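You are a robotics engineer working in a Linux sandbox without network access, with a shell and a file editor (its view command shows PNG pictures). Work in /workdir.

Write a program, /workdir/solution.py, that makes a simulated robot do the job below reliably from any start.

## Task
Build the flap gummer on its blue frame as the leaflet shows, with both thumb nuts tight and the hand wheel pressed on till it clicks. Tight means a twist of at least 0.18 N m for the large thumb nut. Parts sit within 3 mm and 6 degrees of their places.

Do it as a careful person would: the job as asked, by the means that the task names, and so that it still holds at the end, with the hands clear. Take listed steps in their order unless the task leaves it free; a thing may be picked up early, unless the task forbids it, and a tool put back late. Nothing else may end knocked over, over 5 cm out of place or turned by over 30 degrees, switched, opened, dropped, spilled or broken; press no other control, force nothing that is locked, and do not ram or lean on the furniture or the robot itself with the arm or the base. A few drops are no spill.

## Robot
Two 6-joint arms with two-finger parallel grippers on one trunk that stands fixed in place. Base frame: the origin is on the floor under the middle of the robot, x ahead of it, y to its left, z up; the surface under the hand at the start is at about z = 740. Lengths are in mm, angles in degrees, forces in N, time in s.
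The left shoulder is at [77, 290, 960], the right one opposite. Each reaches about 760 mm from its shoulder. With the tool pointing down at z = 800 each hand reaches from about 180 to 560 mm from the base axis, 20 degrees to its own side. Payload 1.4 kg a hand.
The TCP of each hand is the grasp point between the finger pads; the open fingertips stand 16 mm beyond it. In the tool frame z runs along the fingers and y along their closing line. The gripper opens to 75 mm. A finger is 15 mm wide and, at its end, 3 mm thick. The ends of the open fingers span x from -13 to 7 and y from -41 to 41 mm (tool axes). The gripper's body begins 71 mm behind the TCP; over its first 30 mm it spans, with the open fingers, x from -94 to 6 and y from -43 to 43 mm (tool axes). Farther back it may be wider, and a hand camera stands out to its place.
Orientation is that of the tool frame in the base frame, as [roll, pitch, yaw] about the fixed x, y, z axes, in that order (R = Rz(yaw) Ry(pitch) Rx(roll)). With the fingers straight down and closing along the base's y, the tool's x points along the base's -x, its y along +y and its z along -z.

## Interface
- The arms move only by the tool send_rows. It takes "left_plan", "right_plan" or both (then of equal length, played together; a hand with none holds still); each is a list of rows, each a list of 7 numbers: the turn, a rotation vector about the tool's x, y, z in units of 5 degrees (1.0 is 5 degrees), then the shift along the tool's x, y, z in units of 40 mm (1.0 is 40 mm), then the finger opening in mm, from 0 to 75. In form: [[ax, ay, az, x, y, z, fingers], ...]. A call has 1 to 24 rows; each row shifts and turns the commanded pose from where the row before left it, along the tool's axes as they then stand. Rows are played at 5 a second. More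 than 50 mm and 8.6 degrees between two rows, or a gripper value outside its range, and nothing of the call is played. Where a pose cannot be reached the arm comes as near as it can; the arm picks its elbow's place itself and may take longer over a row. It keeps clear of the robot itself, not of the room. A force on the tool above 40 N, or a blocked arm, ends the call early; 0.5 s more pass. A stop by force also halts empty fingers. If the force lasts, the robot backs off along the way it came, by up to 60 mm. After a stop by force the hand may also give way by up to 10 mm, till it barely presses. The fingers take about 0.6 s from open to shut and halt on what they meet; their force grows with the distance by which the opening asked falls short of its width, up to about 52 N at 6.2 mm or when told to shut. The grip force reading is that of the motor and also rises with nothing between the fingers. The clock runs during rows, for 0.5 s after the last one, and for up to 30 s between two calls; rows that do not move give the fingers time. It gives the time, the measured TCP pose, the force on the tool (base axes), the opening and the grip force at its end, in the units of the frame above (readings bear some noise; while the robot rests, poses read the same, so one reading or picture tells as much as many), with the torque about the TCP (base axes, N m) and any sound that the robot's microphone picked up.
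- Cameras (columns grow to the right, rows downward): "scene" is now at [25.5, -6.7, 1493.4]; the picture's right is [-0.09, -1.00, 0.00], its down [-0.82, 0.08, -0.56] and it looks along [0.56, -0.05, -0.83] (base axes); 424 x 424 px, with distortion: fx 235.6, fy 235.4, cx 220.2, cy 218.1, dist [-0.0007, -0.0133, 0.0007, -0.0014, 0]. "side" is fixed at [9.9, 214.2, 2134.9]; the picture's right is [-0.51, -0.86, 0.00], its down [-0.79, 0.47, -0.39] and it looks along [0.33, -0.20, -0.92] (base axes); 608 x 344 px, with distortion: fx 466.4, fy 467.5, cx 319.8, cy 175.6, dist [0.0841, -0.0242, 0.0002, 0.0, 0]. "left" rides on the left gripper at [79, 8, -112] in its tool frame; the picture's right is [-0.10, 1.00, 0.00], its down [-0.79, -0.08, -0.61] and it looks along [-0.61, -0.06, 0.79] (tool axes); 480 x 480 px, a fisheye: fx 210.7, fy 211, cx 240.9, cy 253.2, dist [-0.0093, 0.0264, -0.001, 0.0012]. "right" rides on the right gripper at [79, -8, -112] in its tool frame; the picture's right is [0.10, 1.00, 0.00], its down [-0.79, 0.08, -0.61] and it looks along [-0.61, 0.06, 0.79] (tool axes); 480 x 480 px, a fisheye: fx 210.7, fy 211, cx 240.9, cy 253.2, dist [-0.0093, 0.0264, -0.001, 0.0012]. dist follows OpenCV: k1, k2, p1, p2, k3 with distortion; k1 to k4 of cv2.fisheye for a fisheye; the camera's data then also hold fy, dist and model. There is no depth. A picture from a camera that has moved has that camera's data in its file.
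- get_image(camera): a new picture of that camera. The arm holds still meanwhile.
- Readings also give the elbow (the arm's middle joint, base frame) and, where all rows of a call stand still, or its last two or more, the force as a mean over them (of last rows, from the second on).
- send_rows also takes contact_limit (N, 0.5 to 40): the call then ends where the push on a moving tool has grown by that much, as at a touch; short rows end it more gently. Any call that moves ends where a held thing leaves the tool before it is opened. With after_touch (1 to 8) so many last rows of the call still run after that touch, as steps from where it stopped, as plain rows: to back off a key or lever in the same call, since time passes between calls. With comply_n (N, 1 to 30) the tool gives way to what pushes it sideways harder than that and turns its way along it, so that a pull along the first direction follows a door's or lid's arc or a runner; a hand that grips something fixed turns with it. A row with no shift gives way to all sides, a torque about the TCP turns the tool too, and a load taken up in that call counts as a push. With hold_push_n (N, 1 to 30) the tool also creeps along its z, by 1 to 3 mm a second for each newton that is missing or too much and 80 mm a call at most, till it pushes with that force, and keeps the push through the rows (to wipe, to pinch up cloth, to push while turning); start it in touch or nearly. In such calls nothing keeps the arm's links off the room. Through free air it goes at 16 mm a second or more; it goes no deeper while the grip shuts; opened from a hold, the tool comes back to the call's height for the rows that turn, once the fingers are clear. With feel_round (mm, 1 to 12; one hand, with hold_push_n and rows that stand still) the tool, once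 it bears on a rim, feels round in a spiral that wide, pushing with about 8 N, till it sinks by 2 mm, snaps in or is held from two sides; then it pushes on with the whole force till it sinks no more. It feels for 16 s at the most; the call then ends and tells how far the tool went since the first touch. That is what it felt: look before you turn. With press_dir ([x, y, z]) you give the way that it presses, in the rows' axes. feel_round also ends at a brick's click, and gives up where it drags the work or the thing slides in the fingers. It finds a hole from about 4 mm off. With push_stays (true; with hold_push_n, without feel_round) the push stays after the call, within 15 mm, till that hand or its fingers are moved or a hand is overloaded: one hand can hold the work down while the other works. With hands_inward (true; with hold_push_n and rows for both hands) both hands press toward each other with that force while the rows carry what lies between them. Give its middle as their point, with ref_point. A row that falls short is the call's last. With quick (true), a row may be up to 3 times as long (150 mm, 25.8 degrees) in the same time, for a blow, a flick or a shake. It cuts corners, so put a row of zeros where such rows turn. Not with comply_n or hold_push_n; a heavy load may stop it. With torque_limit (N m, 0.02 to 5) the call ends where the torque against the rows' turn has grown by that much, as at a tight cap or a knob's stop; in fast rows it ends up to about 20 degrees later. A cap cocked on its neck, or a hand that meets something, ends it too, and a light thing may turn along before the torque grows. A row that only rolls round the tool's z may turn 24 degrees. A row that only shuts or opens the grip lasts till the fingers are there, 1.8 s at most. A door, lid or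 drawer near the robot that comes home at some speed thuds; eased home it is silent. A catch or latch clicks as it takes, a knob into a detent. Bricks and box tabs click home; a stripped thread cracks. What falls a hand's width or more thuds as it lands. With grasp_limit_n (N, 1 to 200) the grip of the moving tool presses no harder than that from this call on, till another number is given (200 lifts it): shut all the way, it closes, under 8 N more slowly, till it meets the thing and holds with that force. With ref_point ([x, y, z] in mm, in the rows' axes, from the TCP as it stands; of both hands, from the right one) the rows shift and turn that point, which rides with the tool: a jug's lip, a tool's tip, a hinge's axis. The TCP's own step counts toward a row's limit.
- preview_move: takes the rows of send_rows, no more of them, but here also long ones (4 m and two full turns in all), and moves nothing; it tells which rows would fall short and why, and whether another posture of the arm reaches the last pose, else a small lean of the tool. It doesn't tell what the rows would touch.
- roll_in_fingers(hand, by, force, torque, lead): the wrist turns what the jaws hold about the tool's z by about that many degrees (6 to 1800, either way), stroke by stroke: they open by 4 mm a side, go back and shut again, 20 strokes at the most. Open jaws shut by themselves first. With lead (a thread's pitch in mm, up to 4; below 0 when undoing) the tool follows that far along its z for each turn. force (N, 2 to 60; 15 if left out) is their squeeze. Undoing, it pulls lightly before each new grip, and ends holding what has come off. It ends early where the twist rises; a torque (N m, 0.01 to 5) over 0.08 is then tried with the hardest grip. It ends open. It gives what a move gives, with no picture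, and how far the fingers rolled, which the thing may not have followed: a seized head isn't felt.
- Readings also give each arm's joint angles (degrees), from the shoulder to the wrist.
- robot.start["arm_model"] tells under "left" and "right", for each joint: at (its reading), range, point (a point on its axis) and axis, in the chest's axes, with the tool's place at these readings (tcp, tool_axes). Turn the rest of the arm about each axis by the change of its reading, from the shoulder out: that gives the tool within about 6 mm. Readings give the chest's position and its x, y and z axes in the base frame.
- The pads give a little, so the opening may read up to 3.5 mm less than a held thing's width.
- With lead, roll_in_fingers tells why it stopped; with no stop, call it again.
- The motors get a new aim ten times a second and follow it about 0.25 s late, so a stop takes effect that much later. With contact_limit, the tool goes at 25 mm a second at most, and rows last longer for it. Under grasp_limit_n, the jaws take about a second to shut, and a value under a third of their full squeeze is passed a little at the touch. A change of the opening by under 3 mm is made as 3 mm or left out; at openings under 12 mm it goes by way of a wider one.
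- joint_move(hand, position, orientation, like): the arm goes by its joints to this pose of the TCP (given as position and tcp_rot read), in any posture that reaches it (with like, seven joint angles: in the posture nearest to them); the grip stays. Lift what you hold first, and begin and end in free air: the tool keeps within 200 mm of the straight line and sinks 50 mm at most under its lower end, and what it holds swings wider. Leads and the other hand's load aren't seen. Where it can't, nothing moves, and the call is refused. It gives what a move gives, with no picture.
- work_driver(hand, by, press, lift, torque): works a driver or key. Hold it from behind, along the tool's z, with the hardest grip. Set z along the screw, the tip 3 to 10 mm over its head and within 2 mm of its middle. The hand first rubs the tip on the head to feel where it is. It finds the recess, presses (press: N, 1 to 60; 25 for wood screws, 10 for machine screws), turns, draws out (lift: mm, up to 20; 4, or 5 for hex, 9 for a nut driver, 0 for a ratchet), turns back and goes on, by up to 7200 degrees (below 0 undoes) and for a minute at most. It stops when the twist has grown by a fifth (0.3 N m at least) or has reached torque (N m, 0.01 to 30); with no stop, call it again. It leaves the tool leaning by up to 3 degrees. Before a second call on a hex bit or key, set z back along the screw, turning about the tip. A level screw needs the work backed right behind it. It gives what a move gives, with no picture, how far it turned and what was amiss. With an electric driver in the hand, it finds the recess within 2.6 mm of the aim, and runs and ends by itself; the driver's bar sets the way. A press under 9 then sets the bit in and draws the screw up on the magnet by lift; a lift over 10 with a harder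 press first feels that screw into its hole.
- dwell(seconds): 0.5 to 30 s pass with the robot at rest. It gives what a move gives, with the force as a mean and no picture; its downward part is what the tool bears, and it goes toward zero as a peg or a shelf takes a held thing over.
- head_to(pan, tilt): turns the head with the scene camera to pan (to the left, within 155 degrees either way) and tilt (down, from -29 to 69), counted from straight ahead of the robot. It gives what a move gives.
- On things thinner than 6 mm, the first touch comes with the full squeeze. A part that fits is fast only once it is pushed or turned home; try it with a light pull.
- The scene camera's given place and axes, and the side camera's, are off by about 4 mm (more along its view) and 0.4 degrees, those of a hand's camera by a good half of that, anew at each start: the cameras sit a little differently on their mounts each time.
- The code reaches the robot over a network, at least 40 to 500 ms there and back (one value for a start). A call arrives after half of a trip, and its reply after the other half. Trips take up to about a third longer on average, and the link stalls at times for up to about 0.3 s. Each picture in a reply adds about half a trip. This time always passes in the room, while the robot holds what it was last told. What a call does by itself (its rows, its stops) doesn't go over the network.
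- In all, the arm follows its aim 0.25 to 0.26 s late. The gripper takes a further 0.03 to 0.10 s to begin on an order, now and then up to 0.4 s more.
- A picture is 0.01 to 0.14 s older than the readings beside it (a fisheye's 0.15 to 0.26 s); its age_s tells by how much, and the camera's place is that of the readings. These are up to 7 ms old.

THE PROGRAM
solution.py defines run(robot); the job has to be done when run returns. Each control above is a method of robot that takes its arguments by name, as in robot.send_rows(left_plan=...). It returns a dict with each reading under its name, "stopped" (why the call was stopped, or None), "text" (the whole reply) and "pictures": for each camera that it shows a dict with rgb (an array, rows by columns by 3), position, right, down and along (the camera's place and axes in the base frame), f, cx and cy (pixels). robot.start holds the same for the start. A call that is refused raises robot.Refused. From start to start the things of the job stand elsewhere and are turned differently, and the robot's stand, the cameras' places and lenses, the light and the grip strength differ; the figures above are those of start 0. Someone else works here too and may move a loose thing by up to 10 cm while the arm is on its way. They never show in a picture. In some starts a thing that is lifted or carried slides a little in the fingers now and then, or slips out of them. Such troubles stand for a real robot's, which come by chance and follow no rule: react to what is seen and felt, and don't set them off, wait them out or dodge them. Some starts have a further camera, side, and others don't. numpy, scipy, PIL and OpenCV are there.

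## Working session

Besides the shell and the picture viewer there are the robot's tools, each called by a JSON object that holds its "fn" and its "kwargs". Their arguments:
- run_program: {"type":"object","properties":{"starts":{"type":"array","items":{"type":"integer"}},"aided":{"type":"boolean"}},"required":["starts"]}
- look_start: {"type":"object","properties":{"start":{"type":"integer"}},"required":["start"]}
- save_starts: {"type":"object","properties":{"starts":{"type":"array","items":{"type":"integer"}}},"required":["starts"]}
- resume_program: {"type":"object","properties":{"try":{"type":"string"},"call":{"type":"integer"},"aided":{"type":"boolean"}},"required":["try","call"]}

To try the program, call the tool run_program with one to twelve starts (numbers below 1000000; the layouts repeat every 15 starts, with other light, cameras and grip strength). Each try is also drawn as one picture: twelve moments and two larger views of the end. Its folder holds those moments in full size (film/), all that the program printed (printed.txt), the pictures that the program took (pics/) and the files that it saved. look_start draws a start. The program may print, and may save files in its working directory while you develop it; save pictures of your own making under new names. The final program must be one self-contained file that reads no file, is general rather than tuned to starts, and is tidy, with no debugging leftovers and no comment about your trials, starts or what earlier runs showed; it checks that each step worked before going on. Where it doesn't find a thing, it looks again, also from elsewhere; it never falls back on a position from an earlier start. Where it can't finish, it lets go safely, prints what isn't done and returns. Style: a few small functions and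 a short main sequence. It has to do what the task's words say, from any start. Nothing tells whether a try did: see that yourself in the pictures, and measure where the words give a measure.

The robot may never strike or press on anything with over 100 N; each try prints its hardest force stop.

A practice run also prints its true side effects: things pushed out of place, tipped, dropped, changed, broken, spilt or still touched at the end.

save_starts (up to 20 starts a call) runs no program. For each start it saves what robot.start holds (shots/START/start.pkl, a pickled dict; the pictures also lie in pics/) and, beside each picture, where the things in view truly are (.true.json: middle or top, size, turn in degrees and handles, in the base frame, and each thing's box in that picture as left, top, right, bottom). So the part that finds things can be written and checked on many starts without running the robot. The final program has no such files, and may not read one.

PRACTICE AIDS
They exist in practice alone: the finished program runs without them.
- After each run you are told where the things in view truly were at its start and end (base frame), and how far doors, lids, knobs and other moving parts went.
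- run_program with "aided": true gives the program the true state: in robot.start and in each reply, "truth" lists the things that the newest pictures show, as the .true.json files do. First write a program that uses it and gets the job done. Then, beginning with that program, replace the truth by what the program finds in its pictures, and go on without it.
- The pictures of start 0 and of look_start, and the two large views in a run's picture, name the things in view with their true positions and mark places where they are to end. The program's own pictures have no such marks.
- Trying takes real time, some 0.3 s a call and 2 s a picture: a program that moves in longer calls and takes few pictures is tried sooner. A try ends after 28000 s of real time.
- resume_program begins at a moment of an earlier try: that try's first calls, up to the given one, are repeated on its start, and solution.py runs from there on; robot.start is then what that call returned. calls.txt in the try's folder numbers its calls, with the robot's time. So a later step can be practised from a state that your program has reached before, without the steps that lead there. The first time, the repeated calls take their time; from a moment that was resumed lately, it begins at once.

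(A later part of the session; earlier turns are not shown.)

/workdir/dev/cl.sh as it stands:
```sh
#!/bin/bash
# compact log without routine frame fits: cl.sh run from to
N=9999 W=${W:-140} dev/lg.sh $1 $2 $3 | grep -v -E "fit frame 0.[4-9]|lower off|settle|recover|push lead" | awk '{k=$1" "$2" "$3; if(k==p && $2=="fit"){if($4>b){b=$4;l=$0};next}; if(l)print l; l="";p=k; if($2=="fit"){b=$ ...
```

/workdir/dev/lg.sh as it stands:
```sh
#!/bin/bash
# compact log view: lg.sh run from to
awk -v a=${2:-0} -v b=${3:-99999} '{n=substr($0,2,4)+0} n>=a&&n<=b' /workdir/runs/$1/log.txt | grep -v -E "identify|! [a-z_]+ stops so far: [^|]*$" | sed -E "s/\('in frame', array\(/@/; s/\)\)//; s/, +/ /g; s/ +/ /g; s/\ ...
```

View /workdir/runs/027_start107/film.png

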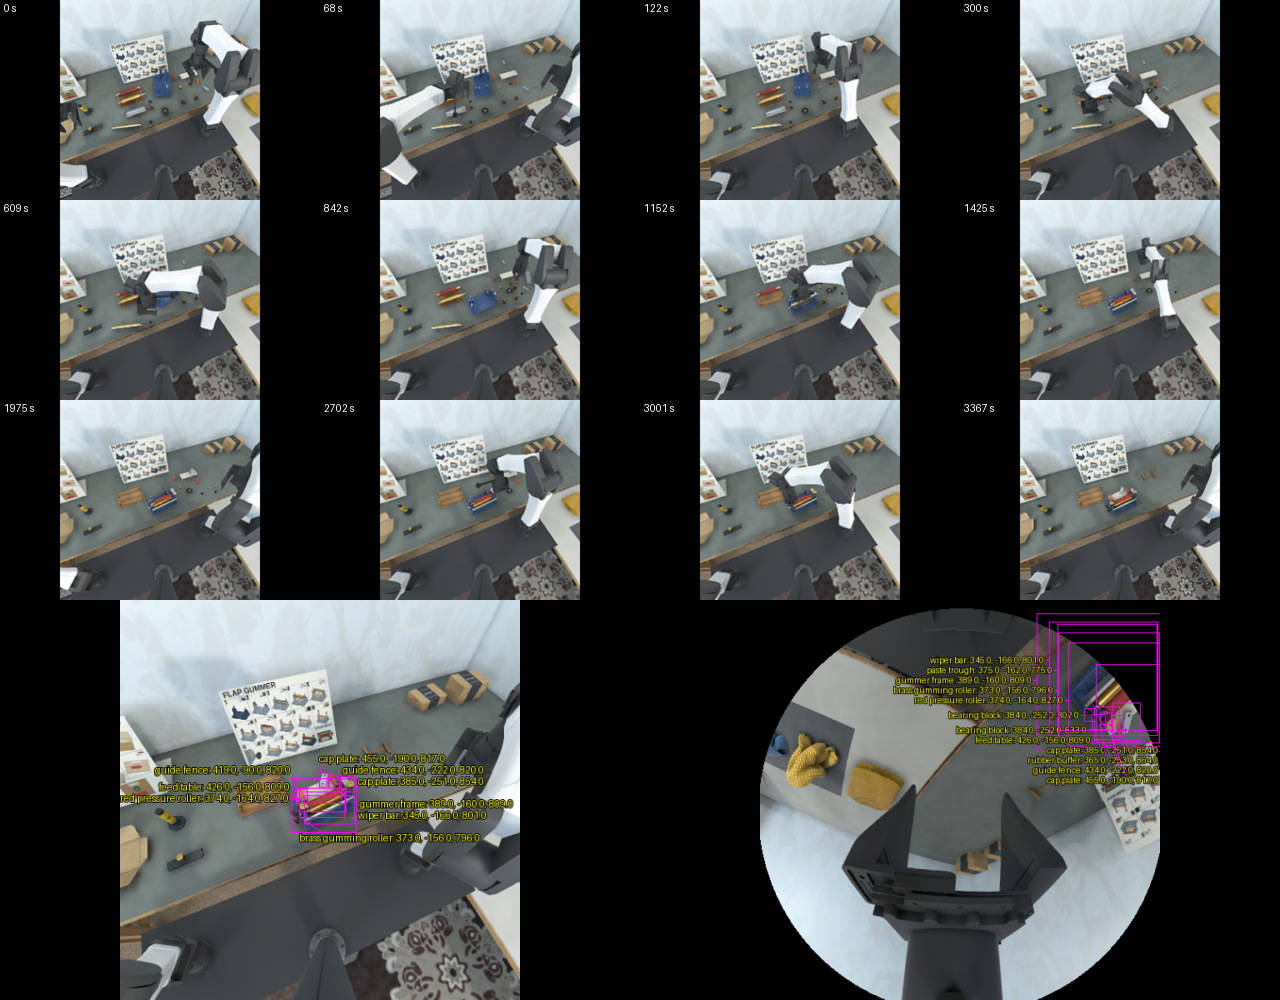

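```bash
cd /workdir; cat src/h_survey.py src/e_finding.py
```

```text
# ---------------------------------------------------------------- looking over the bench

# Where the left hand looks from, and mirrored the right: swing and reach from the shoulder, tilt and turn of the tool.
TOUR = [(110, 340, 15, 0), (90, 300, 5, -20), (75, 440, 30, 0), (50, 330, 10, 30), (40, 470, 35, -10), (15, 330, 10, 0),
        (10, 480, 35, 45), (-10, 330, 5, 50), (-20, 480, 40, -10), (-25, 400, 20, -60), (-45, 470, 40, 20), (-55, 330, 10, -30)]


def glance(work, hand, swing, reach, tilt, spin):
    """A view from high over the bench."""
    around = about("z", swing)
    travel(work, hand, pose(around @ about("z", spin) @ about("y", -tilt) @ DOWN, hand.shoulder + around @ [reach, 0, -35]))
    return hand.look()


def look_at(work, place):
    """Views of a place from two sides, by the nearer hand."""
    hand = min(work.hands, key=lambda hand: norm(hand.shoulder - place))
    x, y, _ = place - hand.shoulder
    swing, reach = np.degrees(np.arctan2(y, x)), np.clip(np.hypot(x, y) - 40, 260, 570)
    return [glance(work, hand, swing + s * 2500 / reach, reach, (reach - 260) / 7, -s * 25) for s in BOTH]


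def find_frame(work, views):
    """Finds the frame, and with its help the errors of the arms."""
    for hand in work.hands:
        align_camera(hand, [view for view in views if view.hand is hand][:8])
    fits = frame_fits(views, work.fitted)
    work.frame.put(levelled("frame", fits[0].pose))
    calibrate(work.hands, [(work.frame, fits)])
    return [(work.frame, fits)]


def look_closer(work, tops, found):
    """Goes through the weak sightings and the unexplained spots for what is still missing."""
    bench, ways = work.bench, {kind: stances(kind)[:None if work.mishaps or work.tours > 1 else 1] for kind in KINDS}
    work.things = things = work.besides(*[part for part in work.loose if part.shape.radius < 45 and bench.around(part.corners) < .7])
    found = found + [identify(tops, kind, place, things, ways[kind]) for kind in KINDS if missing(things, kind)
                     for place in bench.spots(tops, things) + [place for lost, place in work.lost if lost == kind][-5:]]
    tried, visited = [], [np.zeros(3)]
    for support, kind, fits in sorted(found, key=lambda item: -item[0]):
        new = newcomer(things, kind, fits)
        if new and support > .15 and len(visited) < 8 and min(norm(hand.shoulder - new.place) for hand in work.hands) < 840:
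            if norm(visited - new.place).min() > 60:
                visited.append(new.place)
                tops += [TopView(view) for view in look_at(work, new.place)]
            share, _, fits = identify(tops, kind, new.place, things, ways[kind])
            tried.append((share * min(1, bench.around(new.corners) + .3) ** 2, kind, fits))
            add_things(work, tried, .42)
    add_things(work, tried, .3)


def survey(work):
    """Looks over the whole bench and finds all that is not yet mounted."""
    views, aside = [], (0, 8, -8)[work.tours % 3]
    work.tours += 1
    for hand in work.hands:
        hand.opening = 75
        views += [glance(work, hand, (swing + aside) * hand.side, reach, tilt, (spin + 2 * aside) * hand.side)
                  for swing, reach, tilt, spin in TOUR]
    seen, tops = find_frame(work, views), [TopView(view) for view in views]
    work.forget(*work.loose)
    things, work.bench = work.things, Bench(tops, work.frame)
    found = sightings(tops, work.bench, [kind for kind in KINDS if missing(things, kind) and kind != "brass roller"], things)
    calibrate(work.hands, seen + add_things(work, found, .45) + add_furniture(work, tops))
    work.bench.account_for(tops, things)
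    look_closer(work, tops, found)
    add_furniture(work, tops)
    work.bench.account_for(tops, work.things)


def take_stock(work, kind):
    """Surveys the bench, each time from other places, till a loose part of this kind is found."""
    for _ in range(3):
        with contextlib.suppress(Trouble):
            survey(work)
            if any(part.kind == kind for part in work.loose):
                return
    raise Unfinished(f"the {kind} is not to be found")


def search(work, kind, place):
    """Looks for a lost part around a place."""
    tops = [TopView(view) for view in look_at(work, place)]
    places = [spot for spot in (place, *work.bench.spots(tops, work.things)) if norm((spot - place)[:2]) < 220]
    found = [identify(tops, kind, spot, work.things, stances(kind)) for spot in places]
    add_things(work, found + sightings(tops, work.bench, [kind], work.things), .38)

# ---------------------------------------------------------------- finding things

LYING = np.array([1.5, 1.5, 10, 10, 10, 5])
CELL = 2.0


class TopView:
    """A view laid flat on the bench, as if seen from straight above."""

    def __init__(self, view, size=460):
        self.view, self.eye, self.size = view, view.pose[:3, 3], size
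        ahead = view.pose[:3, :3] @ [0, -.35, .94]
        middle = self.eye[:2] + 200 * ahead[:2]
        steps = (np.arange(size) - size / 2) * CELL
        self.steps = np.float32(middle[:, None] + steps)
        pixels = view.project(carry(inv(view.pose).astype(np.float32), self.grid))
        rgb, self.seen = view.sample(pixels), view.inside(pixels) & ~view.hidden(pixels)
        around = cv2.medianBlur((rgb.mean(-1) * 100).clip(0, 255).astype(np.uint8), 81).astype(np.float32) / 100
        self.tint = np.float16(tint(rgb / around.clip(.6, 1.5)[..., None]))
        slope = ((cv2.Sobel(rgb, -1, 1, 0) + 1j * cv2.Sobel(rgb, -1, 0, 1)) ** 2).sum(-1) / (rgb.mean(-1) + .3) ** 2
        slope *= self.seen / (np.abs(slope) + 1)
        self.slope = cv2.GaussianBlur(slope.real, (0, 0), .8) + 1j * cv2.GaussianBlur(slope.imag, (0, 0), .8)
        self.seen &= norm(self.grid - self.eye) < 560
        grey = (np.abs(tint(rgb)) < [.2, .08, .55]).all(-1) & (self.tint[..., 2] > -.3)
        self.plain = self.seen & grey & (np.abs(self.slope) < .08)
        self.busy = self.seen & (cv2.blur(np.abs(self.slope), (25, 25)) > .03)

    @property
    def grid(self):
        return np.dstack(np.broadcast_arrays(self.steps[0], self.steps[1][:, None], np.float32(BENCH)))

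    def at(self, chart, places):
        return cv2.remap(np.uint8(chart), np.float32(places - self.steps[:, 0]) / CELL, None, cv2.INTER_NEAREST)

    def shows(self, place, radius):
        """Whether most of the bench around a place is in this view."""
        return self.at(self.seen, place[:2] + radius * np.array([[(0, 0), (.7, 0), (-.7, 0), (0, .7), (0, -.7)]])).sum() > 3

    def candidates(self, kind, most, bench=None):
        """Likely poses of a kind of thing, with scores for its colour and outline."""
        _, rest, level, colour, symmetry = KINDS[kind][:5]
        shape, wanted = SHAPES[kind], np.array(COLOURS[colour], np.float32)
        scale = (self.eye[2] - BENCH) / (self.eye[2] - BENCH - rest - level)
        off = ((self.tint - wanted) / np.float32([.15 + .3 * abs(wanted[0]), .2, .6]))[..., np.isfinite(wanted)]
        alike = self.seen * np.exp(-(off ** 2).sum(-1) / 2)
        level_points = np.abs(shape.points[:, 2] - level) < (16 if kind == "block" else .5)
        rim = np.flatnonzero(level_points & (np.abs(shape.tangents[:, 2]) < .1))
        rim = rim[np.linspace(0, len(rim) - 1, 40).astype(int)]
        body = np.vstack([solid.corners for solid in shape.solids if solid.colour == list(COLOURS).index(colour)])
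        area = body.min(0) + np.ptp(body, axis=0) * np.mgrid[.2:.8:4j, .2:.8:3j, 0:1].reshape(3, -1).T
        possible = self.busy & (cv2.dilate(alike, np.ones((int(shape.radius / 6) + 1,) * 2)) > .5)
        spots = np.flatnonzero(possible & (bench.at(bench.top, self.grid) if bench else True))[::1 + int(shape.radius / 35)].astype(np.int32)
        yaws = np.arange(0, symmetry or 1, 30 if kind in ("frame", "block") else 400 / shape.radius)
        scores = np.zeros((len(yaws), len(spots)), np.float32)
        for score, rotation in zip(scores, about("z", yaws)):
            on_rim, on_area = (np.int32(np.round(points @ rotation.T * scale / CELL) @ [1, self.size, 0])[:, None] + spots
                               for points in (shape.points[rim], area))
            due = -np.conj(shape.tangents[rim] @ rotation.T @ [1, 1j, 0]).astype(np.complex64) ** 2
            outline = (due @ self.slope.take(on_rim, mode="clip")).real / len(rim)
            score += (outline + (colour != "steel") * .3) * alike.take(on_area, mode="clip").mean(0)
        places = self.eye + (self.grid.reshape(-1, 3)[spots] - self.eye) / scale - level * UP
        best, found = scores.max(0), []
        while len(found) < most and (best > .17).any():
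            i = best.argmax()
            found.append((pose(about("z", yaws[scores[:, i].argmax()]), places[i]), best[i]))
            best = best * (norm(places - places[i]) > max(25, shape.radius / 2))
        return found


def in_axes(where, spread):
    """A spread of turns and shifts along the base's axes, in the axes of a pose."""
    return np.sqrt(np.square(spread, dtype=float).reshape(2, 3) @ where[:3, :3] ** 2).ravel()


def examine(view, kind, guess, reach=8, others=(), spread=LYING, yaws=None):
    """The best fit of a thing near a guess whose turn is uncertain."""
    shape = SHAPES[kind]
    middle = shift(*carry(guess, shape.middle)[0])
    yaws = yaws or range(0, KINDS[kind].period or 1, 15 if kind in ("frame", "block") else 180)
    try:
        slid = sorted((slide(view, shape, middle @ pose(about("z", yaw)) @ inv(middle) @ guess, reach, others) for yaw in yaws),
                      key=lambda item: -item[1])
        blurs = (4, 3, 1.5, .8) if shape.radius > 60 else (2, 1.2, .8)
        return max((refine(view, shape, where, in_axes(where, spread), others, blurs) for where, _ in slid[:2]),
                   key=lambda fit: fit.share)
    except Trouble:
        return Fit(view, guess, 0, None)


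def agreeing(kind, fits, within):
    """The mean share of those fits that agree with each other, and the good ones among them."""
    if not fits:
        return 0, []
    off = np.array([[difference(a.pose, alike(kind, b.pose, a.pose)) for b in fits] for a in fits])
    agree, shares = (norm(off[..., 3:]) < within) & (norm(off[..., :3]) < 15), np.array([fit.share for fit in fits])
    shares = shares * agree[(agree @ shares ** 4).argmax()]
    return shares.sum() / (len(fits) + .5), [fits[i] for i in np.argsort(-shares) if shares[i] > .7 * shares.max()]


def frame_fits(views, others=()):
    """Fits of the frame in all the views that show it, even if the cameras' places are still rough."""
    tops, rough = [TopView(view) for view in views], np.array([5, 5, 10, 25, 25, 20])
    fits = [examine(top.view, "frame", guess, 40, others, rough) for top in tops for guess, _ in top.candidates("frame", 2)]
    best = max(fits, key=lambda fit: fit.share, default=None)
    if best is None or best.share < .3:
        raise Trouble("the frame is not to be seen")
    guess = levelled("frame", best.pose)
    fits += [examine(top.view, "frame", guess, 50, others, rough, (-7, 0, 7)) for top in tops if top.shows(guess[:3, 3], 60)]
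    return agreeing("frame", list({fit.view: fit for fit in sorted(fits, key=lambda fit: fit.share)}.values()), 60)[1]


def nearest_views(tops, place, radius):
    return [top.view for top in sorted(tops, key=lambda top: norm(top.eye - place)) if top.shows(place, radius)]


def confirm(tops, kind, guess, others=(), most=4, yaws=None):
    """Fits a thing in the nearest views that show its place."""
    radius = SHAPES[kind].radius
    views = nearest_views(tops, guess[:3, 3], radius)[:most]
    return agreeing(kind, [examine(view, kind, guess, 9 + radius / 6, others, yaws=yaws) for view in views], 20)


def identify(tops, kind, place, others, ways):
    """Tries a thing in these stances, and turned all ways, at a place where something shows. Gives a sighting.
    Whether a nut is upside down does not show."""
    radius, ways = SHAPES[kind].radius, ways[:2 if kind == "nut" else None]
    turns = [range(0, 360 if way[2, 2] < .9 else KINDS[kind].period or 1, int(np.clip(600 / radius, 7, 20))) for way in ways]
    fits = [examine(view, kind, on_bench(*place[:2], 0) @ way, 14 + radius / 5, others, yaws=yaws)
            for view in nearest_views(tops, place, radius)[:2] for way, yaws in zip(ways, turns)]
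    tried = [confirm(tops, kind, levelled(kind, fit.pose), others, 3, [0])
             for fit in sorted(fits, key=lambda fit: -fit.share)[:3] if fit.share > .2]
    share, fits = max(tried, key=lambda item: item[0], default=(0, []))
    return share, kind, fits


def sightings(tops, bench, kinds, others=()):
    """Things of these kinds in the top views, each as its support, its kind and its fits."""
    found = []
    for kind in kinds:
        count, groups = KINDS[kind].count, []
        rest = sorted((item for top in tops for item in top.candidates(kind, count + 1, bench)), key=lambda item: -item[1])
        while rest:
            same = norm(np.array([(guess - rest[0][0])[:2, 3] for guess, _ in rest])) < 15 + SHAPES[kind].radius * .4
            group, rest = (list(itertools.compress(rest, which)) for which in (same, ~same))
            groups.append((sum(score for _, score in group[:3]), group[0][0]))
        groups = [(score, guess) for score, guess in groups if "roller" in kind or bench.around(Thing(kind, guess).corners, far=40) > .3]
        for score, guess in sorted(groups, key=lambda item: -item[0])[:count + 3]:
            share, fits = confirm(tops, kind, guess, others)
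            found.append((share * score ** .5, kind, fits))
    return found


class Bench:
    """A map of the bench: what lies behind its front edge, and where its top shows bare."""
    STEP, SIZE = 4, 500

    def __init__(self, tops, frame):
        self.places = np.float32((np.mgrid[:self.SIZE, :self.SIZE][::-1].transpose(1, 2, 0) - self.SIZE / 2) * self.STEP)
        seen, plain = self.votes(tops)
        hull = ConvexHull(self.places[self.joined(plain > .55 * seen, frame)])
        lengths = norm(np.diff(hull.points[hull.simplices], axis=1))[:, 0]
        front = hull.equations[(lengths * hull.equations[:, 2].clip(-1, 1)).argmax()]
        self.top = self.places @ front[:2] + front[2] < 0
        self.bare, self.strange = self.top & (plain > .3 * seen), self.top

    def joined(self, chart, frame):
        """The part of a chart that hangs together with the frame's place."""
        labels = cv2.connectedComponents(cv2.erode(np.uint8(chart), np.ones((3, 3))) | self.covered([frame.corners], 50))[1]
        return labels == self.at(labels, frame.place)

    def votes(self, tops, things=()):
        """For each cell, in how many views it shows beside these things, and in how many it looks plain."""
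        seen = plain = 0
        for top in tops:
            rays = [thing.corners - top.eye for thing in things]
            free = 1 - self.covered([top.eye + ray * (BENCH - top.eye[2]) / np.minimum(ray[:, 2:], -40) for ray in rays], 8)
            seen, plain = seen + free * top.at(top.seen, self.places), plain + free * top.at(top.plain, self.places)
        return seen, plain

    def spots(self, tops, things):
        """The places of small things in these views which the known things do not explain."""
        seen, plain = self.votes(tops, things)
        strange = cv2.morphologyEx(np.uint8(self.top & (plain < .45 * seen)), cv2.MORPH_OPEN, np.ones((4, 4)))
        _, _, sizes, middles = cv2.connectedComponentsWithStats(strange)
        places = [np.r_[(middle - self.SIZE / 2) * self.STEP, BENCH] for size, middle in zip(sizes, middles) if size[4] < 1200]
        return [place for place in places if self.around(place[None], 44, 68) > .3]

    def cells(self, places):
        return np.int32(places[..., :2] / self.STEP + self.SIZE / 2 + .5).clip(0, self.SIZE - 1)

    def at(self, chart, places):
        return chart[tuple(np.moveaxis(self.cells(places), -1, 0)[::-1])]

    def covered(self, corners, margin=0):
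        """The cells under each of these sets of points."""
        chart = np.zeros((self.SIZE, self.SIZE), np.uint8)
        for points in corners:
            cv2.fillConvexPoly(chart, cv2.convexHull(self.cells(points)), 1)
        return cv2.dilate(chart, cv2.getStructuringElement(cv2.MORPH_ELLIPSE, (margin // self.STEP * 2 + 1,) * 2))

    def around(self, corners, near=16, far=28):
        """How much of the top is bare around these points."""
        return self.bare[self.covered([corners], far) > self.covered([corners], near)].mean()

    def account_for(self, tops, things):
        """What the known things cover or hide counts as bare."""
        seen, plain = self.votes(tops, things)
        bare = (plain > .3 * seen) | self.covered([thing.corners for thing in things], 16) | (seen == 0) & (norm(self.places) < 750)
        self.bare = self.top & self.joined(cv2.morphologyEx(bare, cv2.MORPH_CLOSE, np.ones((4, 4))), things[0])
        self.strange = cv2.dilate(cv2.erode(np.uint8(self.top > self.bare), np.ones((8, 8))), np.ones((20, 20)))

    def room(self, corners, edge=True):
        """For each cell, how far it is from strange things, from these sets of points and from the bench's edge."""
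        free = self.bare if edge else self.bare | cv2.dilate(np.uint8(~self.top), np.ones((7, 7)))
        return cv2.distanceTransform(np.uint8(free > self.covered(corners)), cv2.DIST_L2, 5) * self.STEP


def align_camera(hand, views):
    """Corrects the camera's place on the gripper by how the fingers show in its pictures."""
    fingers = Shape(*finger(-1, hand.gap, colour="black")[:2], *finger(1, hand.gap, colour="black")[:2])
    fits = [refine(view, fingers, hand.tool_at(view.joints), [.2, .2, .2, 3, 3, 3], None, (4, 3, 2, 1, .8)) for view in views]
    best = sorted(fits, key=lambda fit: -fit.share)[:5]
    hand.mount = shift(*-np.median([(hand.mount @ fit.in_camera)[:3, 3] for fit in best], 0)) @ hand.mount


def calibrate(hands, seen):
    """Finds the joints' zero errors, and the things' poses, with which all the fits of each thing agree."""
    things = [thing for thing, _ in seen]
    index, fits = zip(*[(i, fit) for i, (_, fits) in enumerate(seen) for fit in fits])
    views = list({id(fit.view): fit.view for fit in fits}.values())
    start, in_camera = np.array([thing.pose for thing in things]), np.array([fit.in_camera for fit in fits])
    for where, i, fit in zip(in_camera, index, fits):
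        where[:] = inv(fit.view.pose) @ alike(things[i].kind, fit.pose, start[i])
    floor = np.diag(np.square([.4, .4, .4, 1.5, 1.5, 1.5]))
    weights = np.array([np.linalg.cholesky(inv(inv(fit.certainty / 4 + 1e-4 * np.eye(6)) + floor)).T for fit in fits])
    weights[[KINDS[things[i].kind].period == 0 for i in index], :, 2] = 0

    def errors(values):
        for hand, offsets in zip(hands, values[:12].reshape(2, 6)):
            hand.offsets = offsets
        moves = values[12:].reshape(-1, 3)
        poses = pose(about("z", moves[:, 2]) @ start[:, :3, :3], start[:, :3, 3] + moves * [1, 1, 0])
        for thing, where in zip(things, poses):
            thing.put(where)
        cameras = {id(view): view.pose for view in views}
        off = difference(np.array([cameras[id(fit.view)] for fit in fits]) @ in_camera, poses[list(index)])
        return np.r_[np.einsum("ijk,ik->ij", weights, off).ravel(), values[:12] / np.tile([.7, 1, 1, 2, 2, 2], 2), values[12:] / 50]

    values = np.r_[hands[0].offsets, hands[1].offsets, np.zeros(3 * len(things))]
    errors(least_squares(errors, values, loss="soft_l1", x_scale="jac", max_nfev=15).x)


def overlap(a, b):
    """Whether the middle of one thing lies within the outline of the other, or nearly."""
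    return any((np.abs(carry(inv(p.pose) @ q.pose, q.shape.middle)[0] - p.shape.middle)
                < p.shape.high - p.shape.middle + 12).all() for p, q in ((a, b), (b, a)))


def bench_around(view, part, others):
    """How much of the bench shows close around a small part; little, if it is only a piece of some other thing."""
    if part.shape.radius > 45:
        return 1
    radii = part.shape.high[:2].max() + np.array([10, 40, 60])
    rings = np.insert(part.place[:2] + radii[:, None, None] * unit(circle(10)), 2, BENCH, -1)
    rays = unit(carry(inv(view.pose), rings))
    pixels, depths = view.project(rays), cast(view.scene(part.shape, part.pose, others), np.vstack(rays))[0]
    rgb, seen = view.sample(pixels), view.inside(pixels) & (depths.reshape(3, -1) > 1e3)
    grey = (np.abs(tint(rgb[0] / np.median(rgb[seen], 0))) < [.2, .08, .3]).all(-1) if seen.any() else seen[0]
    return (grey[seen[0]].sum() + 1) / (seen[0].sum() + 1)


def newcomer(things, kind, fits):
    """The thing that these fits show, if one of its kind is missing and its place is not taken."""
    if fits and missing(things, kind):
        new = Thing(kind, levelled(kind, fits[0].pose))
        return None if any(overlap(new, thing) for thing in things if thing.kind in KINDS) else new


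def add_things(work, found, least):
    """Adds the likeliest of the sightings; gives the new things with their fits."""
    def credit(kind, fit):
        part = Thing(kind, fit.pose)
        return work.trust(part) * min(1, .2 + bench_around(fit.view, part, work.things))

    added, found = [], [(support * credit(kind, fits[0]), kind, fits) for support, kind, fits in found if fits]
    for support, kind, fits in sorted(found, key=lambda item: -item[0]):
        if support > least and (new := newcomer(work.things, kind, fits)):
            work.things.append(new)
            added.append((new, fits))
    return added


def missing(things, kind):
    return sum(thing.kind == kind for thing in things) < KINDS[kind].count


def add_furniture(work, tops):
    """Adds the rest under the feed table, and the rack, on which the brass roller lies beside the red one."""
    things, added = work.things, []
    kinds = {thing.kind: thing.pose for thing in things if not thing.on}
    if "table" in kinds and "rest" not in kinds:
        things.append(Thing("rest", kinds["table"] @ shift(z=-KINDS["table"].rest)))
    if "red roller" in kinds and missing(things, "brass roller"):
        racks = [Thing("rack", kinds["red roller"] @ shift(0, s * 40, -KINDS["red roller"].rest)) for s in BOTH]
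        tried = [confirm(tops, "brass roller", kinds["red roller"] @ shift(0, s * 80), [*things, rack])
                 for s, rack in zip(BOTH, racks)]
        (share, fits), rack = max(zip(tried, racks), key=lambda item: item[0][0])
        added = add_things(work, [(share, "brass roller", fits)], .15)
        things += [rack] if added and "rack" not in kinds else []
    return added
```

```bash
cd /workdir; cat src/b_things.py; cat src/c_vision.py
```

```text
# ---------------------------------------------------------------- the kit

# count: how many there are. rest: the height of the shape's origin when it lies ready. level, colour: where in the
# shape it is sought, and what shows there. period: the turn after which it looks the same (0: round). weight: in N.
# grips: the usual one first. gates: the heights in the frame at which it enters a fit. squeeze: the grip's force.
Kind = collections.namedtuple("Kind", "count rest level colour period weight grips gates squeeze", defaults=(0, (), (), FIRM))
# The axis that the fingers close along, the width there, the height of the pads, the lowest level for the fingertips,
# how far along the part they may be from its middle, and where across it they close.
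Grip = collections.namedtuple("Grip", "axis width height lowest reach across", defaults=(0, 0))
KINDS = {
    "frame": Kind(1, 0, 21.8, "blue", 360),
    "block": Kind(4, 0, 15, "bronze", 180, .8, [Grip("x", 20.6, 24, 1), Grip("y", 26.6, 24, 1)], [106]),
    "trough": Kind(1, 0, 22.8, "steel", 180, 1, [Grip("y", 50, 14, 6, 60), Grip("x", 2.5, 18, 13, 0, 75)], [110, 78, 28]),
    "brass roller": Kind(1, 25, 0, "brass", 360, 5.3, [Grip("y", 34, -2, -12, 20)], [114, 85]),
    "wiper": Kind(1, 0, 6.6, "yellow", 360, 1.5, [Grip("y", 8.2, 15, 13, 40)], [103, 59]),
    "red roller": Kind(1, 25, 0, "red", 180, 1.5, [Grip("y", 27.8, -1, -12, 40)], [118]),
    "cap": Kind(2, 0, 8.4, "steel", 180, .6, [Grip("y", 57.8, 4, 0), Grip("x", 22, 4, 0, 18)], [138, 120]),
    "buffer": Kind(2, 0, 9.3, "black", 0, 0, [Grip("y", 18, 4, 0)], [138], 11),
    "nut": Kind(2, 0, 12.1, "brass", 0, .4, [Grip("y", 25, 6, 0)], [138.7]),
    "wheel": Kind(1, 0, 23, "black", 0, .5, [Grip("y", 54, 19, 2)]),
    "table": Kind(1, 14, 5.8, "cream", 180, .7, [Grip("y", 56, 3, -1, 66)], [83.6]),
    "fence": Kind(2, 0, 15.6, "orange", 180, .2, [Grip("y", 51.6, 6, 0), Grip("x", 14, 6, 0, 16)], [83.6]),
}
# Parts so small that a picture does not tell how far away they are.
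SMALL = ("cap", "buffer", "nut", "fence")
# Parts that sit on the frame without play, and so help to tell where it is.
RIGID = ("block", "cap", "nut", "table")
# How the parts may come to lie after a fall, as turns of their shapes.
FALLS = {"block": [(90, 0, 0), (0, 90, 0), (180, 0, 0)], "fence": [(0, 90, 0)], "buffer": [(90, 0, 0)],
         "nut": [(90, 0, 0), (180, 0, 0)], "wheel": [(40, 0, 0), (180, 0, 0)], "table": [(0, 0, 0)],
         "brass roller": [(0, 0, 0)], "red roller": [(0, 0, 0)]}
# The leaflet's steps: each part with its seat in the frame's axes.
STEPS = [
    *[("block", shift(s * 90, 15.4, 45.5)) for s in BOTH],
    ("trough", shift(0, 15.4, 23)),
    ("brass roller", shift(0, 15.4, 54.5)),
    ("wiper", shift(0, 53.3, 48.5)),
    *[("block", shift(s * 90, 15.4, 76.5)) for s in BOTH],
    ("red roller", shift(0, 15.4, 85.5)),
    *[("cap", shift(s * 90, 15.4, 108.5)) for s in BOTH],
    *[("buffer", shift(s * 90, 35.4, 117.2)) for s in BOTH],
    *[("nut", shift(s * 90, 35.4, 127)) for s in BOTH],
    ("wheel", pose(about("y", 90), (106, 15.4, 54.5))),
    ("table", shift(0, -37.1, 64)),
    *[("fence", shift(s * 66, -37.1, 69.8)) for s in BOTH],
]


class Thing:
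    """A thing on the bench, or one that rides on a hand or on the frame."""

    def __init__(self, kind, where):
        self.kind, self.shape = kind, SHAPES[kind]
        self.put(where)

    @property
    def pose(self):
        return self.on.pose @ self.local if self.on else self.local

    @property
    def place(self):
        return self.pose[:3, 3]

    @property
    def corners(self):
        return carry(self.pose, self.shape.corners)

    def put(self, where, on=None, anchored=True):
        """Notes the thing's pose. Later measurements are drawn toward the last one that was anchored."""
        self.on, self.local = on, inv(on.pose) @ where if on else where
        self.anchor = self.local if anchored else self.anchor


@functools.lru_cache(1)
def assembly(*parts):
    """The shape of the frame with these parts on it."""
    solids = [Solid(*np.split(carry(part.local, solid.corners), 2), list(COLOURS)[solid.colour])
              for part in parts for solid in part.shape.solids]
    return Shape(*SHAPES["frame"].solids, *solids, step=2.5)


@functools.lru_cache
def symmetries(kind):
    """The turns that leave a part as it was."""
    period = KINDS[kind].period or 15
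    rolls = np.arange(0, 360, 15) if "roller" in kind else [0]
    return pose(about("z", np.arange(0, 360, period))[:, None] @ about("x", rolls)).reshape(-1, 4, 4)


def alike(kind, where, wanted):
    """Of the poses that are as good as where, the one that is turned most like wanted."""
    poses = where @ symmetries(kind)
    return poses[(poses * wanted)[:, :3, :3].sum((1, 2)).argmax()]


def stances(kind):
    """The ways a thing may rest on the bench; in the first it lies ready."""
    shape, fallen = SHAPES[kind], [turn(fall) for fall in FALLS.get(kind, ())]
    return [shift(z=KINDS[kind].rest), *[pose(r, [*-r[:2] @ shape.middle, -(shape.corners @ r[2]).min()]) for r in fallen]]


def levelled(kind, where):
    """The pose of a thing that rests on the bench, nearest to a measured one. In doubt a roller is on its rack."""
    ways = (np.array(stances(kind))[:, None] @ symmetries(kind)).reshape(-1, 4, 4)
    flat = where @ inv(ways)
    yaws = np.degrees(np.arctan2(flat[:, 1, 0] - flat[:, 0, 1], flat[:, 0, 0] + flat[:, 1, 1]))
    poses = on_bench(0, 0, yaws) @ ways
    poses[:, :2, 3] = where[:2, 3]
    return poses[(norm(difference(where, poses)) - ("roller" in kind) * .6 * poses[:, 2, 3]).argmin()]

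# ---------------------------------------------------------------- seeing

def tint(rgb):
    red, green, blue = np.moveaxis(rgb, -1, 0)
    light = (red + green + blue) / 3 + .2
    return np.stack([(red - blue) / light, (green - (red + blue) / 2) / light, np.log(np.maximum(light, .1) / 1.2)], -1)


def cast(scene, rays):
    """Depth, colour and normal at which rays from the camera meet the scene: (shape, pose in the camera) pairs."""
    normals = np.vstack([shape.normals @ where[:3, :3].T for shape, where in scene]).astype(np.float32)
    offsets = np.concatenate([shape.offsets + shape.normals @ where[:3, :3].T @ where[:3, 3] for shape, where in scene])
    solids = [solid for shape, _ in scene for solid in shape.solids]
    first = np.cumsum([0] + [len(solid.offsets) for solid in solids[:-1]])
    slope = rays.astype(np.float32) @ normals.T + np.float32(1e-9)
    reach, far = (offsets - .03).astype(np.float32) / slope, np.float32(1e9)
    enter = np.where(slope < 0, reach, -far)
    near = np.maximum.reduceat(enter, first, 1)
    near[(near > np.minimum.reduceat(np.where(slope < 0, far, reach), first, 1)) | (near < 0)] = far
    depth, colours = near.min(1), np.array([solid.colour for solid in solids])
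    return depth, np.where(depth < far, colours[near.argmin(1)], 0), normals[(enter == depth[:, None]).argmax(1)]


class View:
    """A picture of a hand's fisheye camera, balanced on the grey gripper so that the bench is about 1, 1, 1."""

    def __init__(self, picture, hand):
        self.hand, self.joints = hand, hand.joints
        self.focal, self.centre = np.float32([(picture["f"], picture["fy"]), (picture["cx"], picture["cy"])])
        self.bend = np.float32([*picture["dist"][::-1], 1])
        self.gripper = Shape(*finger(-1, hand.gap, 1.2), *finger(1, hand.gap, 1.2), *PALM, step=50)
        grey = picture["rgb"][400:450, 215:265].mean((0, 1)) + 1
        self.white = 100 * grey / grey.mean() * [1.025, 1.01, .965]
        self.raw = picture["rgb"]

    @property
    @functools.lru_cache(5)
    def rgb(self):
        return np.float32(self.raw / self.white)

    @property
    def pose(self):
        return self.hand.tool_at(self.joints) @ self.hand.mount

    def project(self, points):
        """Pixels of points in the camera's axes."""
        off = norm(points[..., :2])[..., None] + 1e-9
        angle = np.arctan2(off, points[..., 2:])
        return points[..., :2] / off * angle * np.polyval(self.bend, angle ** 2) * self.focal + self.centre

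    def rays(self, pixels):
        flat = (pixels - self.centre) / self.focal
        angle = off = norm(flat)[..., None] + 1e-9
        for _ in range(8):
            angle = off / np.polyval(self.bend, angle ** 2)
        return np.concatenate([flat / off * np.sin(angle), np.cos(angle)], -1)

    def inside(self, pixels):
        return ((pixels > 3) & (pixels < len(self.raw) - 4)).all(-1) & (norm(pixels - self.centre) < 235)

    def hidden(self, pixels):
        """Whether the gripper covers these pixels."""
        mask = np.zeros(self.raw.shape[:2], np.uint8)
        for solid in self.gripper.solids:
            for face in solid.faces:
                cv2.fillConvexPoly(mask, self.project(carry(inv(self.hand.mount), face)).round().astype(np.int32), 1)
        return cv2.remap(cv2.dilate(mask, np.ones((11, 11))), pixels.astype(np.float32), None, cv2.INTER_NEAREST) > 0

    def sample(self, pixels, smooth=cv2.INTER_LINEAR):
        return cv2.remap(self.rgb, pixels.astype(np.float32), None, smooth)

    def scene(self, shape, where, others):
        """The shape, the gripper and such other things as lie in line with the shape, in the camera's axes."""
        if others is None:
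            return [(shape, inv(self.pose) @ where)]
        back = inv(self.pose)
        scene = [(s, back @ p) for s, p in [(shape, where), *[(o.shape, o.pose) for o in others]]]
        middles = np.array([carry(p, s.middle)[0] for s, p in scene])
        sizes = np.arcsin(np.minimum([s.radius for s, _ in scene] / norm(middles), 1))
        near = np.arccos(np.clip(unit(middles) @ unit(middles[0]), -1, 1)) < sizes + sizes[0]
        return [*itertools.compress(scene, near), (self.gripper, inv(self.hand.mount))]


class Edges:
    """The edges of a shape that should show in a view, and the steps of colour that are due across them."""

    def __init__(self, view, shape, where, others, most=800):
        scene = view.scene(shape, where, others)
        self.view, self.pose = view, scene[0][1]
        points, tangents, bevels = shape.outline(inv(self.pose)[:3, 3])
        seen = carry(self.pose, points)
        keep = np.flatnonzero(view.inside(view.project(seen)))
        keep = keep[np.linspace(0, len(keep) - 1, min(len(keep), most)).astype(int)]
        keep = keep[cast(scene, unit(seen[keep]))[0] > norm(seen[keep]) - 1 - 4 * bevels[keep]]
        if len(keep) < 8:
            raise Trouble("the thing is out of sight")
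        pixels = view.project(seen[keep])
        across = unit(view.project(seen[keep] + .1 * tangents[keep] @ self.pose[:3, :3].T) - pixels) @ [[0, 1], [-1, 0]]
        gap = (.9 + 95 * bevels[keep] / norm(seen[keep]))[:, None] * across
        (_, a, facing_a), (_, b, facing_b) = (cast(scene, view.rays(pixels + s * gap)) for s in BOTH)
        real = ((a != b) | ((facing_a * facing_b).sum(1) < .8)) & (a + b > 0) & (a != FINGER) & (b != FINGER)
        if real.sum() < 8:
            raise Trouble("the thing is hidden")
        self.points, self.pixels, self.across = points[keep[real]], pixels[real], across[real]
        step = np.nan_to_num(TINTS[b[real]] - TINTS[a[real]])
        hue = norm(step[:, :2])[:, None]
        self.due = np.where(hue > .3, step * [1, 1, 0] / (.4 * hue ** 2 + 1e-6), np.sign(step) * [0, 0, 6.5])
        self.worth = np.where(self.due.any(1), 1, .5)
        sorts = 64 * np.maximum(a, b)[real] + 4 * np.minimum(a, b)[real] + np.abs(tangents[keep[real]]).argmax(1)
        self.rarity = (np.bincount(sorts)[sorts] + 6.0) ** -.6

    def share(self, weights):
        """How much of the edges these weights stand for; each sort of edge has a say, however short it is."""
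        return self.rarity @ weights / (self.rarity @ self.worth + .5)

    def contrast(self, before, after):
        agree = np.clip(np.einsum("ijk,ik->ij", tint(after) - tint(before), self.due), 0, 1)
        step = norm(after - before) / (np.einsum("ijk->ij", after + before) / 3 + .6)
        return np.where(self.worth[:, None] < 1, .5, agree) * step ** 2 / (step ** 2 + .12 ** 2)

    def search(self, reach):
        """Lists the steps in the picture along each edge's normal, with their weights."""
        offsets = np.arange(-reach - 1.5, reach + 1.6, .5)
        lines = self.pixels[:, None] + offsets[:, None] * self.across[:, None]
        along = (self.across @ [[0, 1], [-1, 0]])[:, None]
        colours = sum(self.view.sample(lines + s * along, cv2.INTER_CUBIC) for s in (-.8, 0, .8)) / 3
        steps = norm(colours[:, 2:] - colours[:, :-2])
        a, b, c = steps[:, 1:-3], steps[:, 2:-2], steps[:, 3:-1]
        peak = (b > a) & (b >= c)
        self.offsets = offsets[3:-3] + peak * .25 * (a - c) / np.minimum(a - 2 * b + c, -1e-6)
        self.weights = peak * self.contrast(colours[:, :-6], colours[:, 6:])

    def match(self, moved, blur):
        weights = self.weights * np.exp(-(self.offsets - moved[:, None]) ** 2 / (2 * blur ** 2))
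        best = np.arange(len(moved)), weights.argmax(1)
        return self.offsets[best] - moved, weights[best]

    def slopes(self):
        """How far each edge moves in the picture when the shape turns or shifts in its own axes."""
        seen = carry(self.pose, self.points)
        slope = np.stack([((self.view.project(seen + .01 * axis) - self.pixels) * self.across).sum(1) * 100
                          for axis in self.pose[:3, :3].T], 1)
        return np.hstack([np.radians(np.cross(self.points, slope)), slope])

    def best_slide(self, reach):
        """The pixel of the edges' middle before and after the slide that lays them best on the picture, and a score."""
        stride = 1 + reach // 12
        slides = np.mgrid[-reach:reach + 1:stride, -reach:reach + 1:stride].reshape(2, -1).T
        sides = (self.view.sample((self.pixels + s * (.5 + .7 * stride) * self.across)[:, None] + slides) for s in BOTH)
        scores = self.share(self.contrast(*sides))
        return self.pixels.mean(0) + [(0, 0), slides[scores.argmax()]], scores.max()


def slide(view, shape, guess, reach, others=()):
    """Moves the shape level by up to about reach, to where its edges agree best with the picture."""
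    edges = Edges(view, shape, guess, others, 250)
    middle = carry(guess, edges.points.mean(0))[0] - view.pose[:3, 3]
    pixels, score = edges.best_slide(int(reach * view.focal[0] / norm(middle)) + 1)
    old, new = (ray * middle[2] / min(ray[2], -.1) for ray in view.rays(pixels) @ view.pose[:3, :3].T)
    return shift(*(new - old)[:2]) @ guess, score


class Fit:
    """A shape's pose as seen in a view, the share of its edges that were found, and how certain the pose is."""

    def __init__(self, view, where, share, certainty):
        self.view, self.in_camera, self.share, self.certainty = view, inv(view.pose) @ where, share, certainty

    @property
    def pose(self):
        return self.view.pose @ self.in_camera


def refine(view, shape, guess, spread, others=(), blurs=(3, 1.5, .8), start=None):
    """Lays the shape's edges on the picture. spread: how far off the guess may be, as turns and shifts in the
    shape's axes."""
    where, trust = guess if start is None else start, np.diag(1 / np.square(spread, dtype=float))
    for blur in blurs:
        edges = Edges(view, shape, where, others)
        edges.search(int(2 * blur + 1.5))
        slopes, strayed, change = edges.slopes(), difference(guess, where), np.zeros(6)
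        for narrowing in (1, 1, .8, .8, .6, .6, .6):
            errors, weights = edges.match(slopes @ change, blur * narrowing)
            pull = slopes.T * weights * min(4, 400 / len(weights))
            change += np.linalg.solve(pull @ slopes + trust, pull @ errors - trust @ (change + strayed))
        where = where @ nudge(change)
    return Fit(view, where, edges.share(edges.match(slopes @ change, 1)[1]), pull @ slopes)
```

```bash
cd /workdir; N=22 W=170 dev/cl.sh 027_start100 1150 1216 | head -22; echo ...; N=999 W=170 dev/cl.sh 027_start100 1216 1540 | grep -E "plan|PRINT|see_mounted|CHECK"; echo; N=999 W=170 dev/cl.sh 027_start106 1260 1400 | grep -E "plan|PRINT|see_mounted|CHECK"
```

```text
1151 dip 23.3 went 11.2 F [-3.6 -0.5 1.6]
1151 along sight 0.9
1153 fit fence 0.78 moved [0 0.3 0 -0.2 0 -0] @[-0.6 0.4 -0.2 -65.9 -40 91.6] 
1156 fit fence 0.77 moved [0 -0.1 0 0 0 -0] @[-0.3 0.5 -1.5 -66.4 -39.4 91.8] 
1157 dip 21.2 went 9.4 F [-3.8 -1.2 -0.3]
1157 along sight 1.3
1159 fit fence 0.73 moved [0 0 -0.2 -0.1 -0.1 -0] @[-0.1 -0.2 0 -66.4 -37.5 92.3] 
1163 dip 21.7 went 8.2 F [-0.2 0.4 3.3]
1163 along sight -0.4
1165 fit fence 0.75 moved [-0.1 0.1 0 0.1 0.1 -0] @[-0.9 0.4 0 -66.7 -40.2 92.8] 
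1169 dip 21.5 went 9.4 F [-0.4 0.3 2.7]
1169 along sight 1.0
1171 fit fence 0.70 moved [0 -0.1 0.2 -0.1 0 -0] @[0.5 0.3 0.1 -67.7 -34.7 92.1] 
1176 fit fence 0.71 moved [0 -0.1 0 0 -0.1 -0] @[-0.9 -0.7 -0.3 -63.7 -41.1 92.3] 
1177 dip 22.1 went 7.7 F [-3.7 -1.6 2.4]
1177 along sight -1.3
1179 fit fence 0.77 moved [0.1 0 -0.1 0.2 0.1 -0] @[-0.1 -0.4 0 -65.1 -38.3 94] 
1181 fit fence 0.75 moved [0 0 0 0 0 0] @[0.1 -1.3 0.5 -62.4 -37.3 93.7] 
1184 dip 23.8 went 10.6 F [-2.6 -0.3 2.1]
1184 along sight -0.1
1186 fit fence 0.77 moved [0 0.2 -0.1 0 0 -0] @[-0.3 0 -0.4 -66.2 -38.6 91.6] 
1189 fit fence 0.76 moved [0 -0.1 0.1 0.1 0 -0] @[-0.8 0.4 -0.1 -66.5 -41 91.1] 
...
1224 plan fence 22.3 r w51.6 t10 c0 [543 -461]>[461 -22] q[35 56 -33 -26 7 53] 
1224 plan fence 32.4 r w51.6 t40 c0 [648 -193]>[440 -388] q[-26 41 19 -61 39 84] || r w51.6 t10 c0 [440 -388]>[461 -22] q[35 56 -33 -26 7 53] 
1335 PRINT Trying again since the fence does not go in.
1345 plan fence 26.5 r w51.6 t10 c0 [543 -465]>[460 -22] q[35 56 -33 -26 7 53] 
1345 plan fence 36.4 r w51.6 t40 c0 [648 -193]>[440 -388] q[-26 41 19 -61 39 84] || r w51.6 t10 c0 [440 -388]>[460 -22] q[35 56 -33 -26 7 53] 
1445 PRINT Trying again since the fence does not go in.
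1455 plan fence 27.6 r w14 t10 c0 [543 -469]>[461 -22] q[33 56 -33 -28 -6 -34] 
1455 plan fence 37.6 r w51.6 t40 c0 [648 -193]>[452 -496] q[-18 44 12 -67 -39 -69] || r w14 t10 c0 [452 -496]>[461 -22] q[33 56 -33 -28 -6 -34] 
1480 see_mounted [0.5 0 -0.3 0.5 0 -0.4] 
1480 CHECKPOINT 17
1480 plan fence 28.1 r w51.6 t50 c0 [648 -193]>[404 292] q[59 79 -48 -78 -1 0] || l w51.6 t0 c0 [404 292]>[461 112] q[-31 49 -21 -30 -1 -58] 
1498 plan fence 12.4 l w51.6 t0 c0 [407 299]>[461 112] q[-31 49 -21 -30 -1 -58] 
1532 see_mounted [-0.9 -0.1 -0.5 -0.3 -0.2 -0] 
1532 CHECKPOINT end

1324 PRINT Trying again since the fence does not go in.
1334 plan fence 25.1 l w51.6 t30 c0 [439 324]>[466 -38] q[-36 52 -26 -45 -24 -50] 
1334 plan fence 20.7 r w51.6 t0 c0 [372 -494]>[466 -38] q[36 64 -48 -16 1 53] 
```

```bash
cd /workdir; grep -n -A14 -E "^def (fence|table)|\"fence\"|\"table\"" src/b_shapes.py | grep -E "fence|table" -A3 | head -30; C=0 G=3 S=420 ./py dev/show.py 027_start100 1159 1186 1474; N=999 W=170 dev/lg.sh 027_start100 1140 1160 | grep -E "fit frame|settle"; N=999 W=170 dev/lg.sh 027_start100 1462 1480 | grep -E "fit f|dip"
```

```text
152:    "table": Shape(box(79.9, 28, (0, 5.8), "cream"), *[hole(s * 66, t * 14, 5.8, 3.4) for s in BOTH for t in BOTH]),
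153:    "fence": Shape(box(7, 25.8, (0, 15.6), "orange"), hole(0, -14, 15.6, 3.4), hole(0, 14, 15.6, 3.4)),
154-    "mount": Shape(box((-60, 183), 435, (0, 160), "black"), step=20),
155-    "rest": Shape(*[box((s * 42, s * 54), 37, (0, 14), "wood") for s in BOTH]),
156-    "rack": Shape(box(100, 74.5, (0, 3.6), "wood"),
1140 settle 1 calls left [1.3 -0.4 0.8 -0.2 -0.6 0]
1143 fit frame 0.54 moved [0.3 -0.1 0.3 0.8 1.4 -0] z 5.1 
1147 settle 4 calls left [-0.4 -1.3 -0.7 0.2 0.4 0]
1148 fit frame 0.55 moved [-0.1 0 -0.1 -0.8 -0.7 0.1] z 5.2 
1150 settle 2 calls left [-0.2 -1.2 -0.6 0 0.6 0]
1153 fit frame 0.55 moved [-0.1 -0.1 0 0.6 0.1 -0.1] z 5.2 
1155 settle 2 calls left [1.1 -0.5 1.5 -0.3 -0.3 0]
1156 fit frame 0.55 moved [-0.3 0.1 -0.2 0 -0.5 -0.4] z 4.8 
1156 settle 0 calls left [0.9 -0.8 1.2 -0.6 -0.2 0]
1159 fit frame 0.55 moved [0 0 0.2 0.3 0.4 -0.1] z 4.7 
1464 dip 16.3 went 7.0 F [-1.6 0.9 3.6]
1470 fit fence 0.85 moved [0.4 -0.1 0.2 0 -0.3 -0] @[-0.3 0 0.5 -64.1 -34.6 112.9] 
1470 fit frame 0.58 moved [0 0.3 0 0.8 1.1 1.3] z 6.4 
1472 fit fence 0.86 moved [-0.1 0.1 -0.1 0.1 -0.1 0] @[-0.1 -0.1 -0.1 -66.7 -38.2 93.9] 
1472 fit frame 0.61 moved [0.2 -0.3 0.2 0.7 0.5 -0.2] z 6.1 
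1475 dip 24.3 went 20.1 F [-3.6 -2.3 -2.5]
1480 fit frame 0.59 moved [-0.1 0.3 0 -0.2 0 0.3] z 6.4 
1480 fit fence 0.73 moved [0.5 0 -0.3 0 0.5 -0.4] @[-0.5 0 -0.3 -66 -37.6 69.4] 
1480 fit fence 0.73 moved [0.1 0 -0.3 0 -0.1 -5.7] @[-0.1 0 -0.3 -66 -37 70.1] 
1480 fit fence 0.39 moved [-2.6 0 -1.2 0.2 1.1 -5.8] @[2.6 0 -1.2 -66.2 -38.2 76] 
1480 fit fence 0.30 moved [-0.8 0 -0.8 -0.2 -0.9 -2.6] @[0.8 0 -0.8 -65.8 -36.2 87.2] 
1480 fit fence 0.23 moved [-0.4 0 -0.7 -0.2 0.6 1.4] @[0.4 0 -0.7 -65.8 -37.7 101.2] 
```

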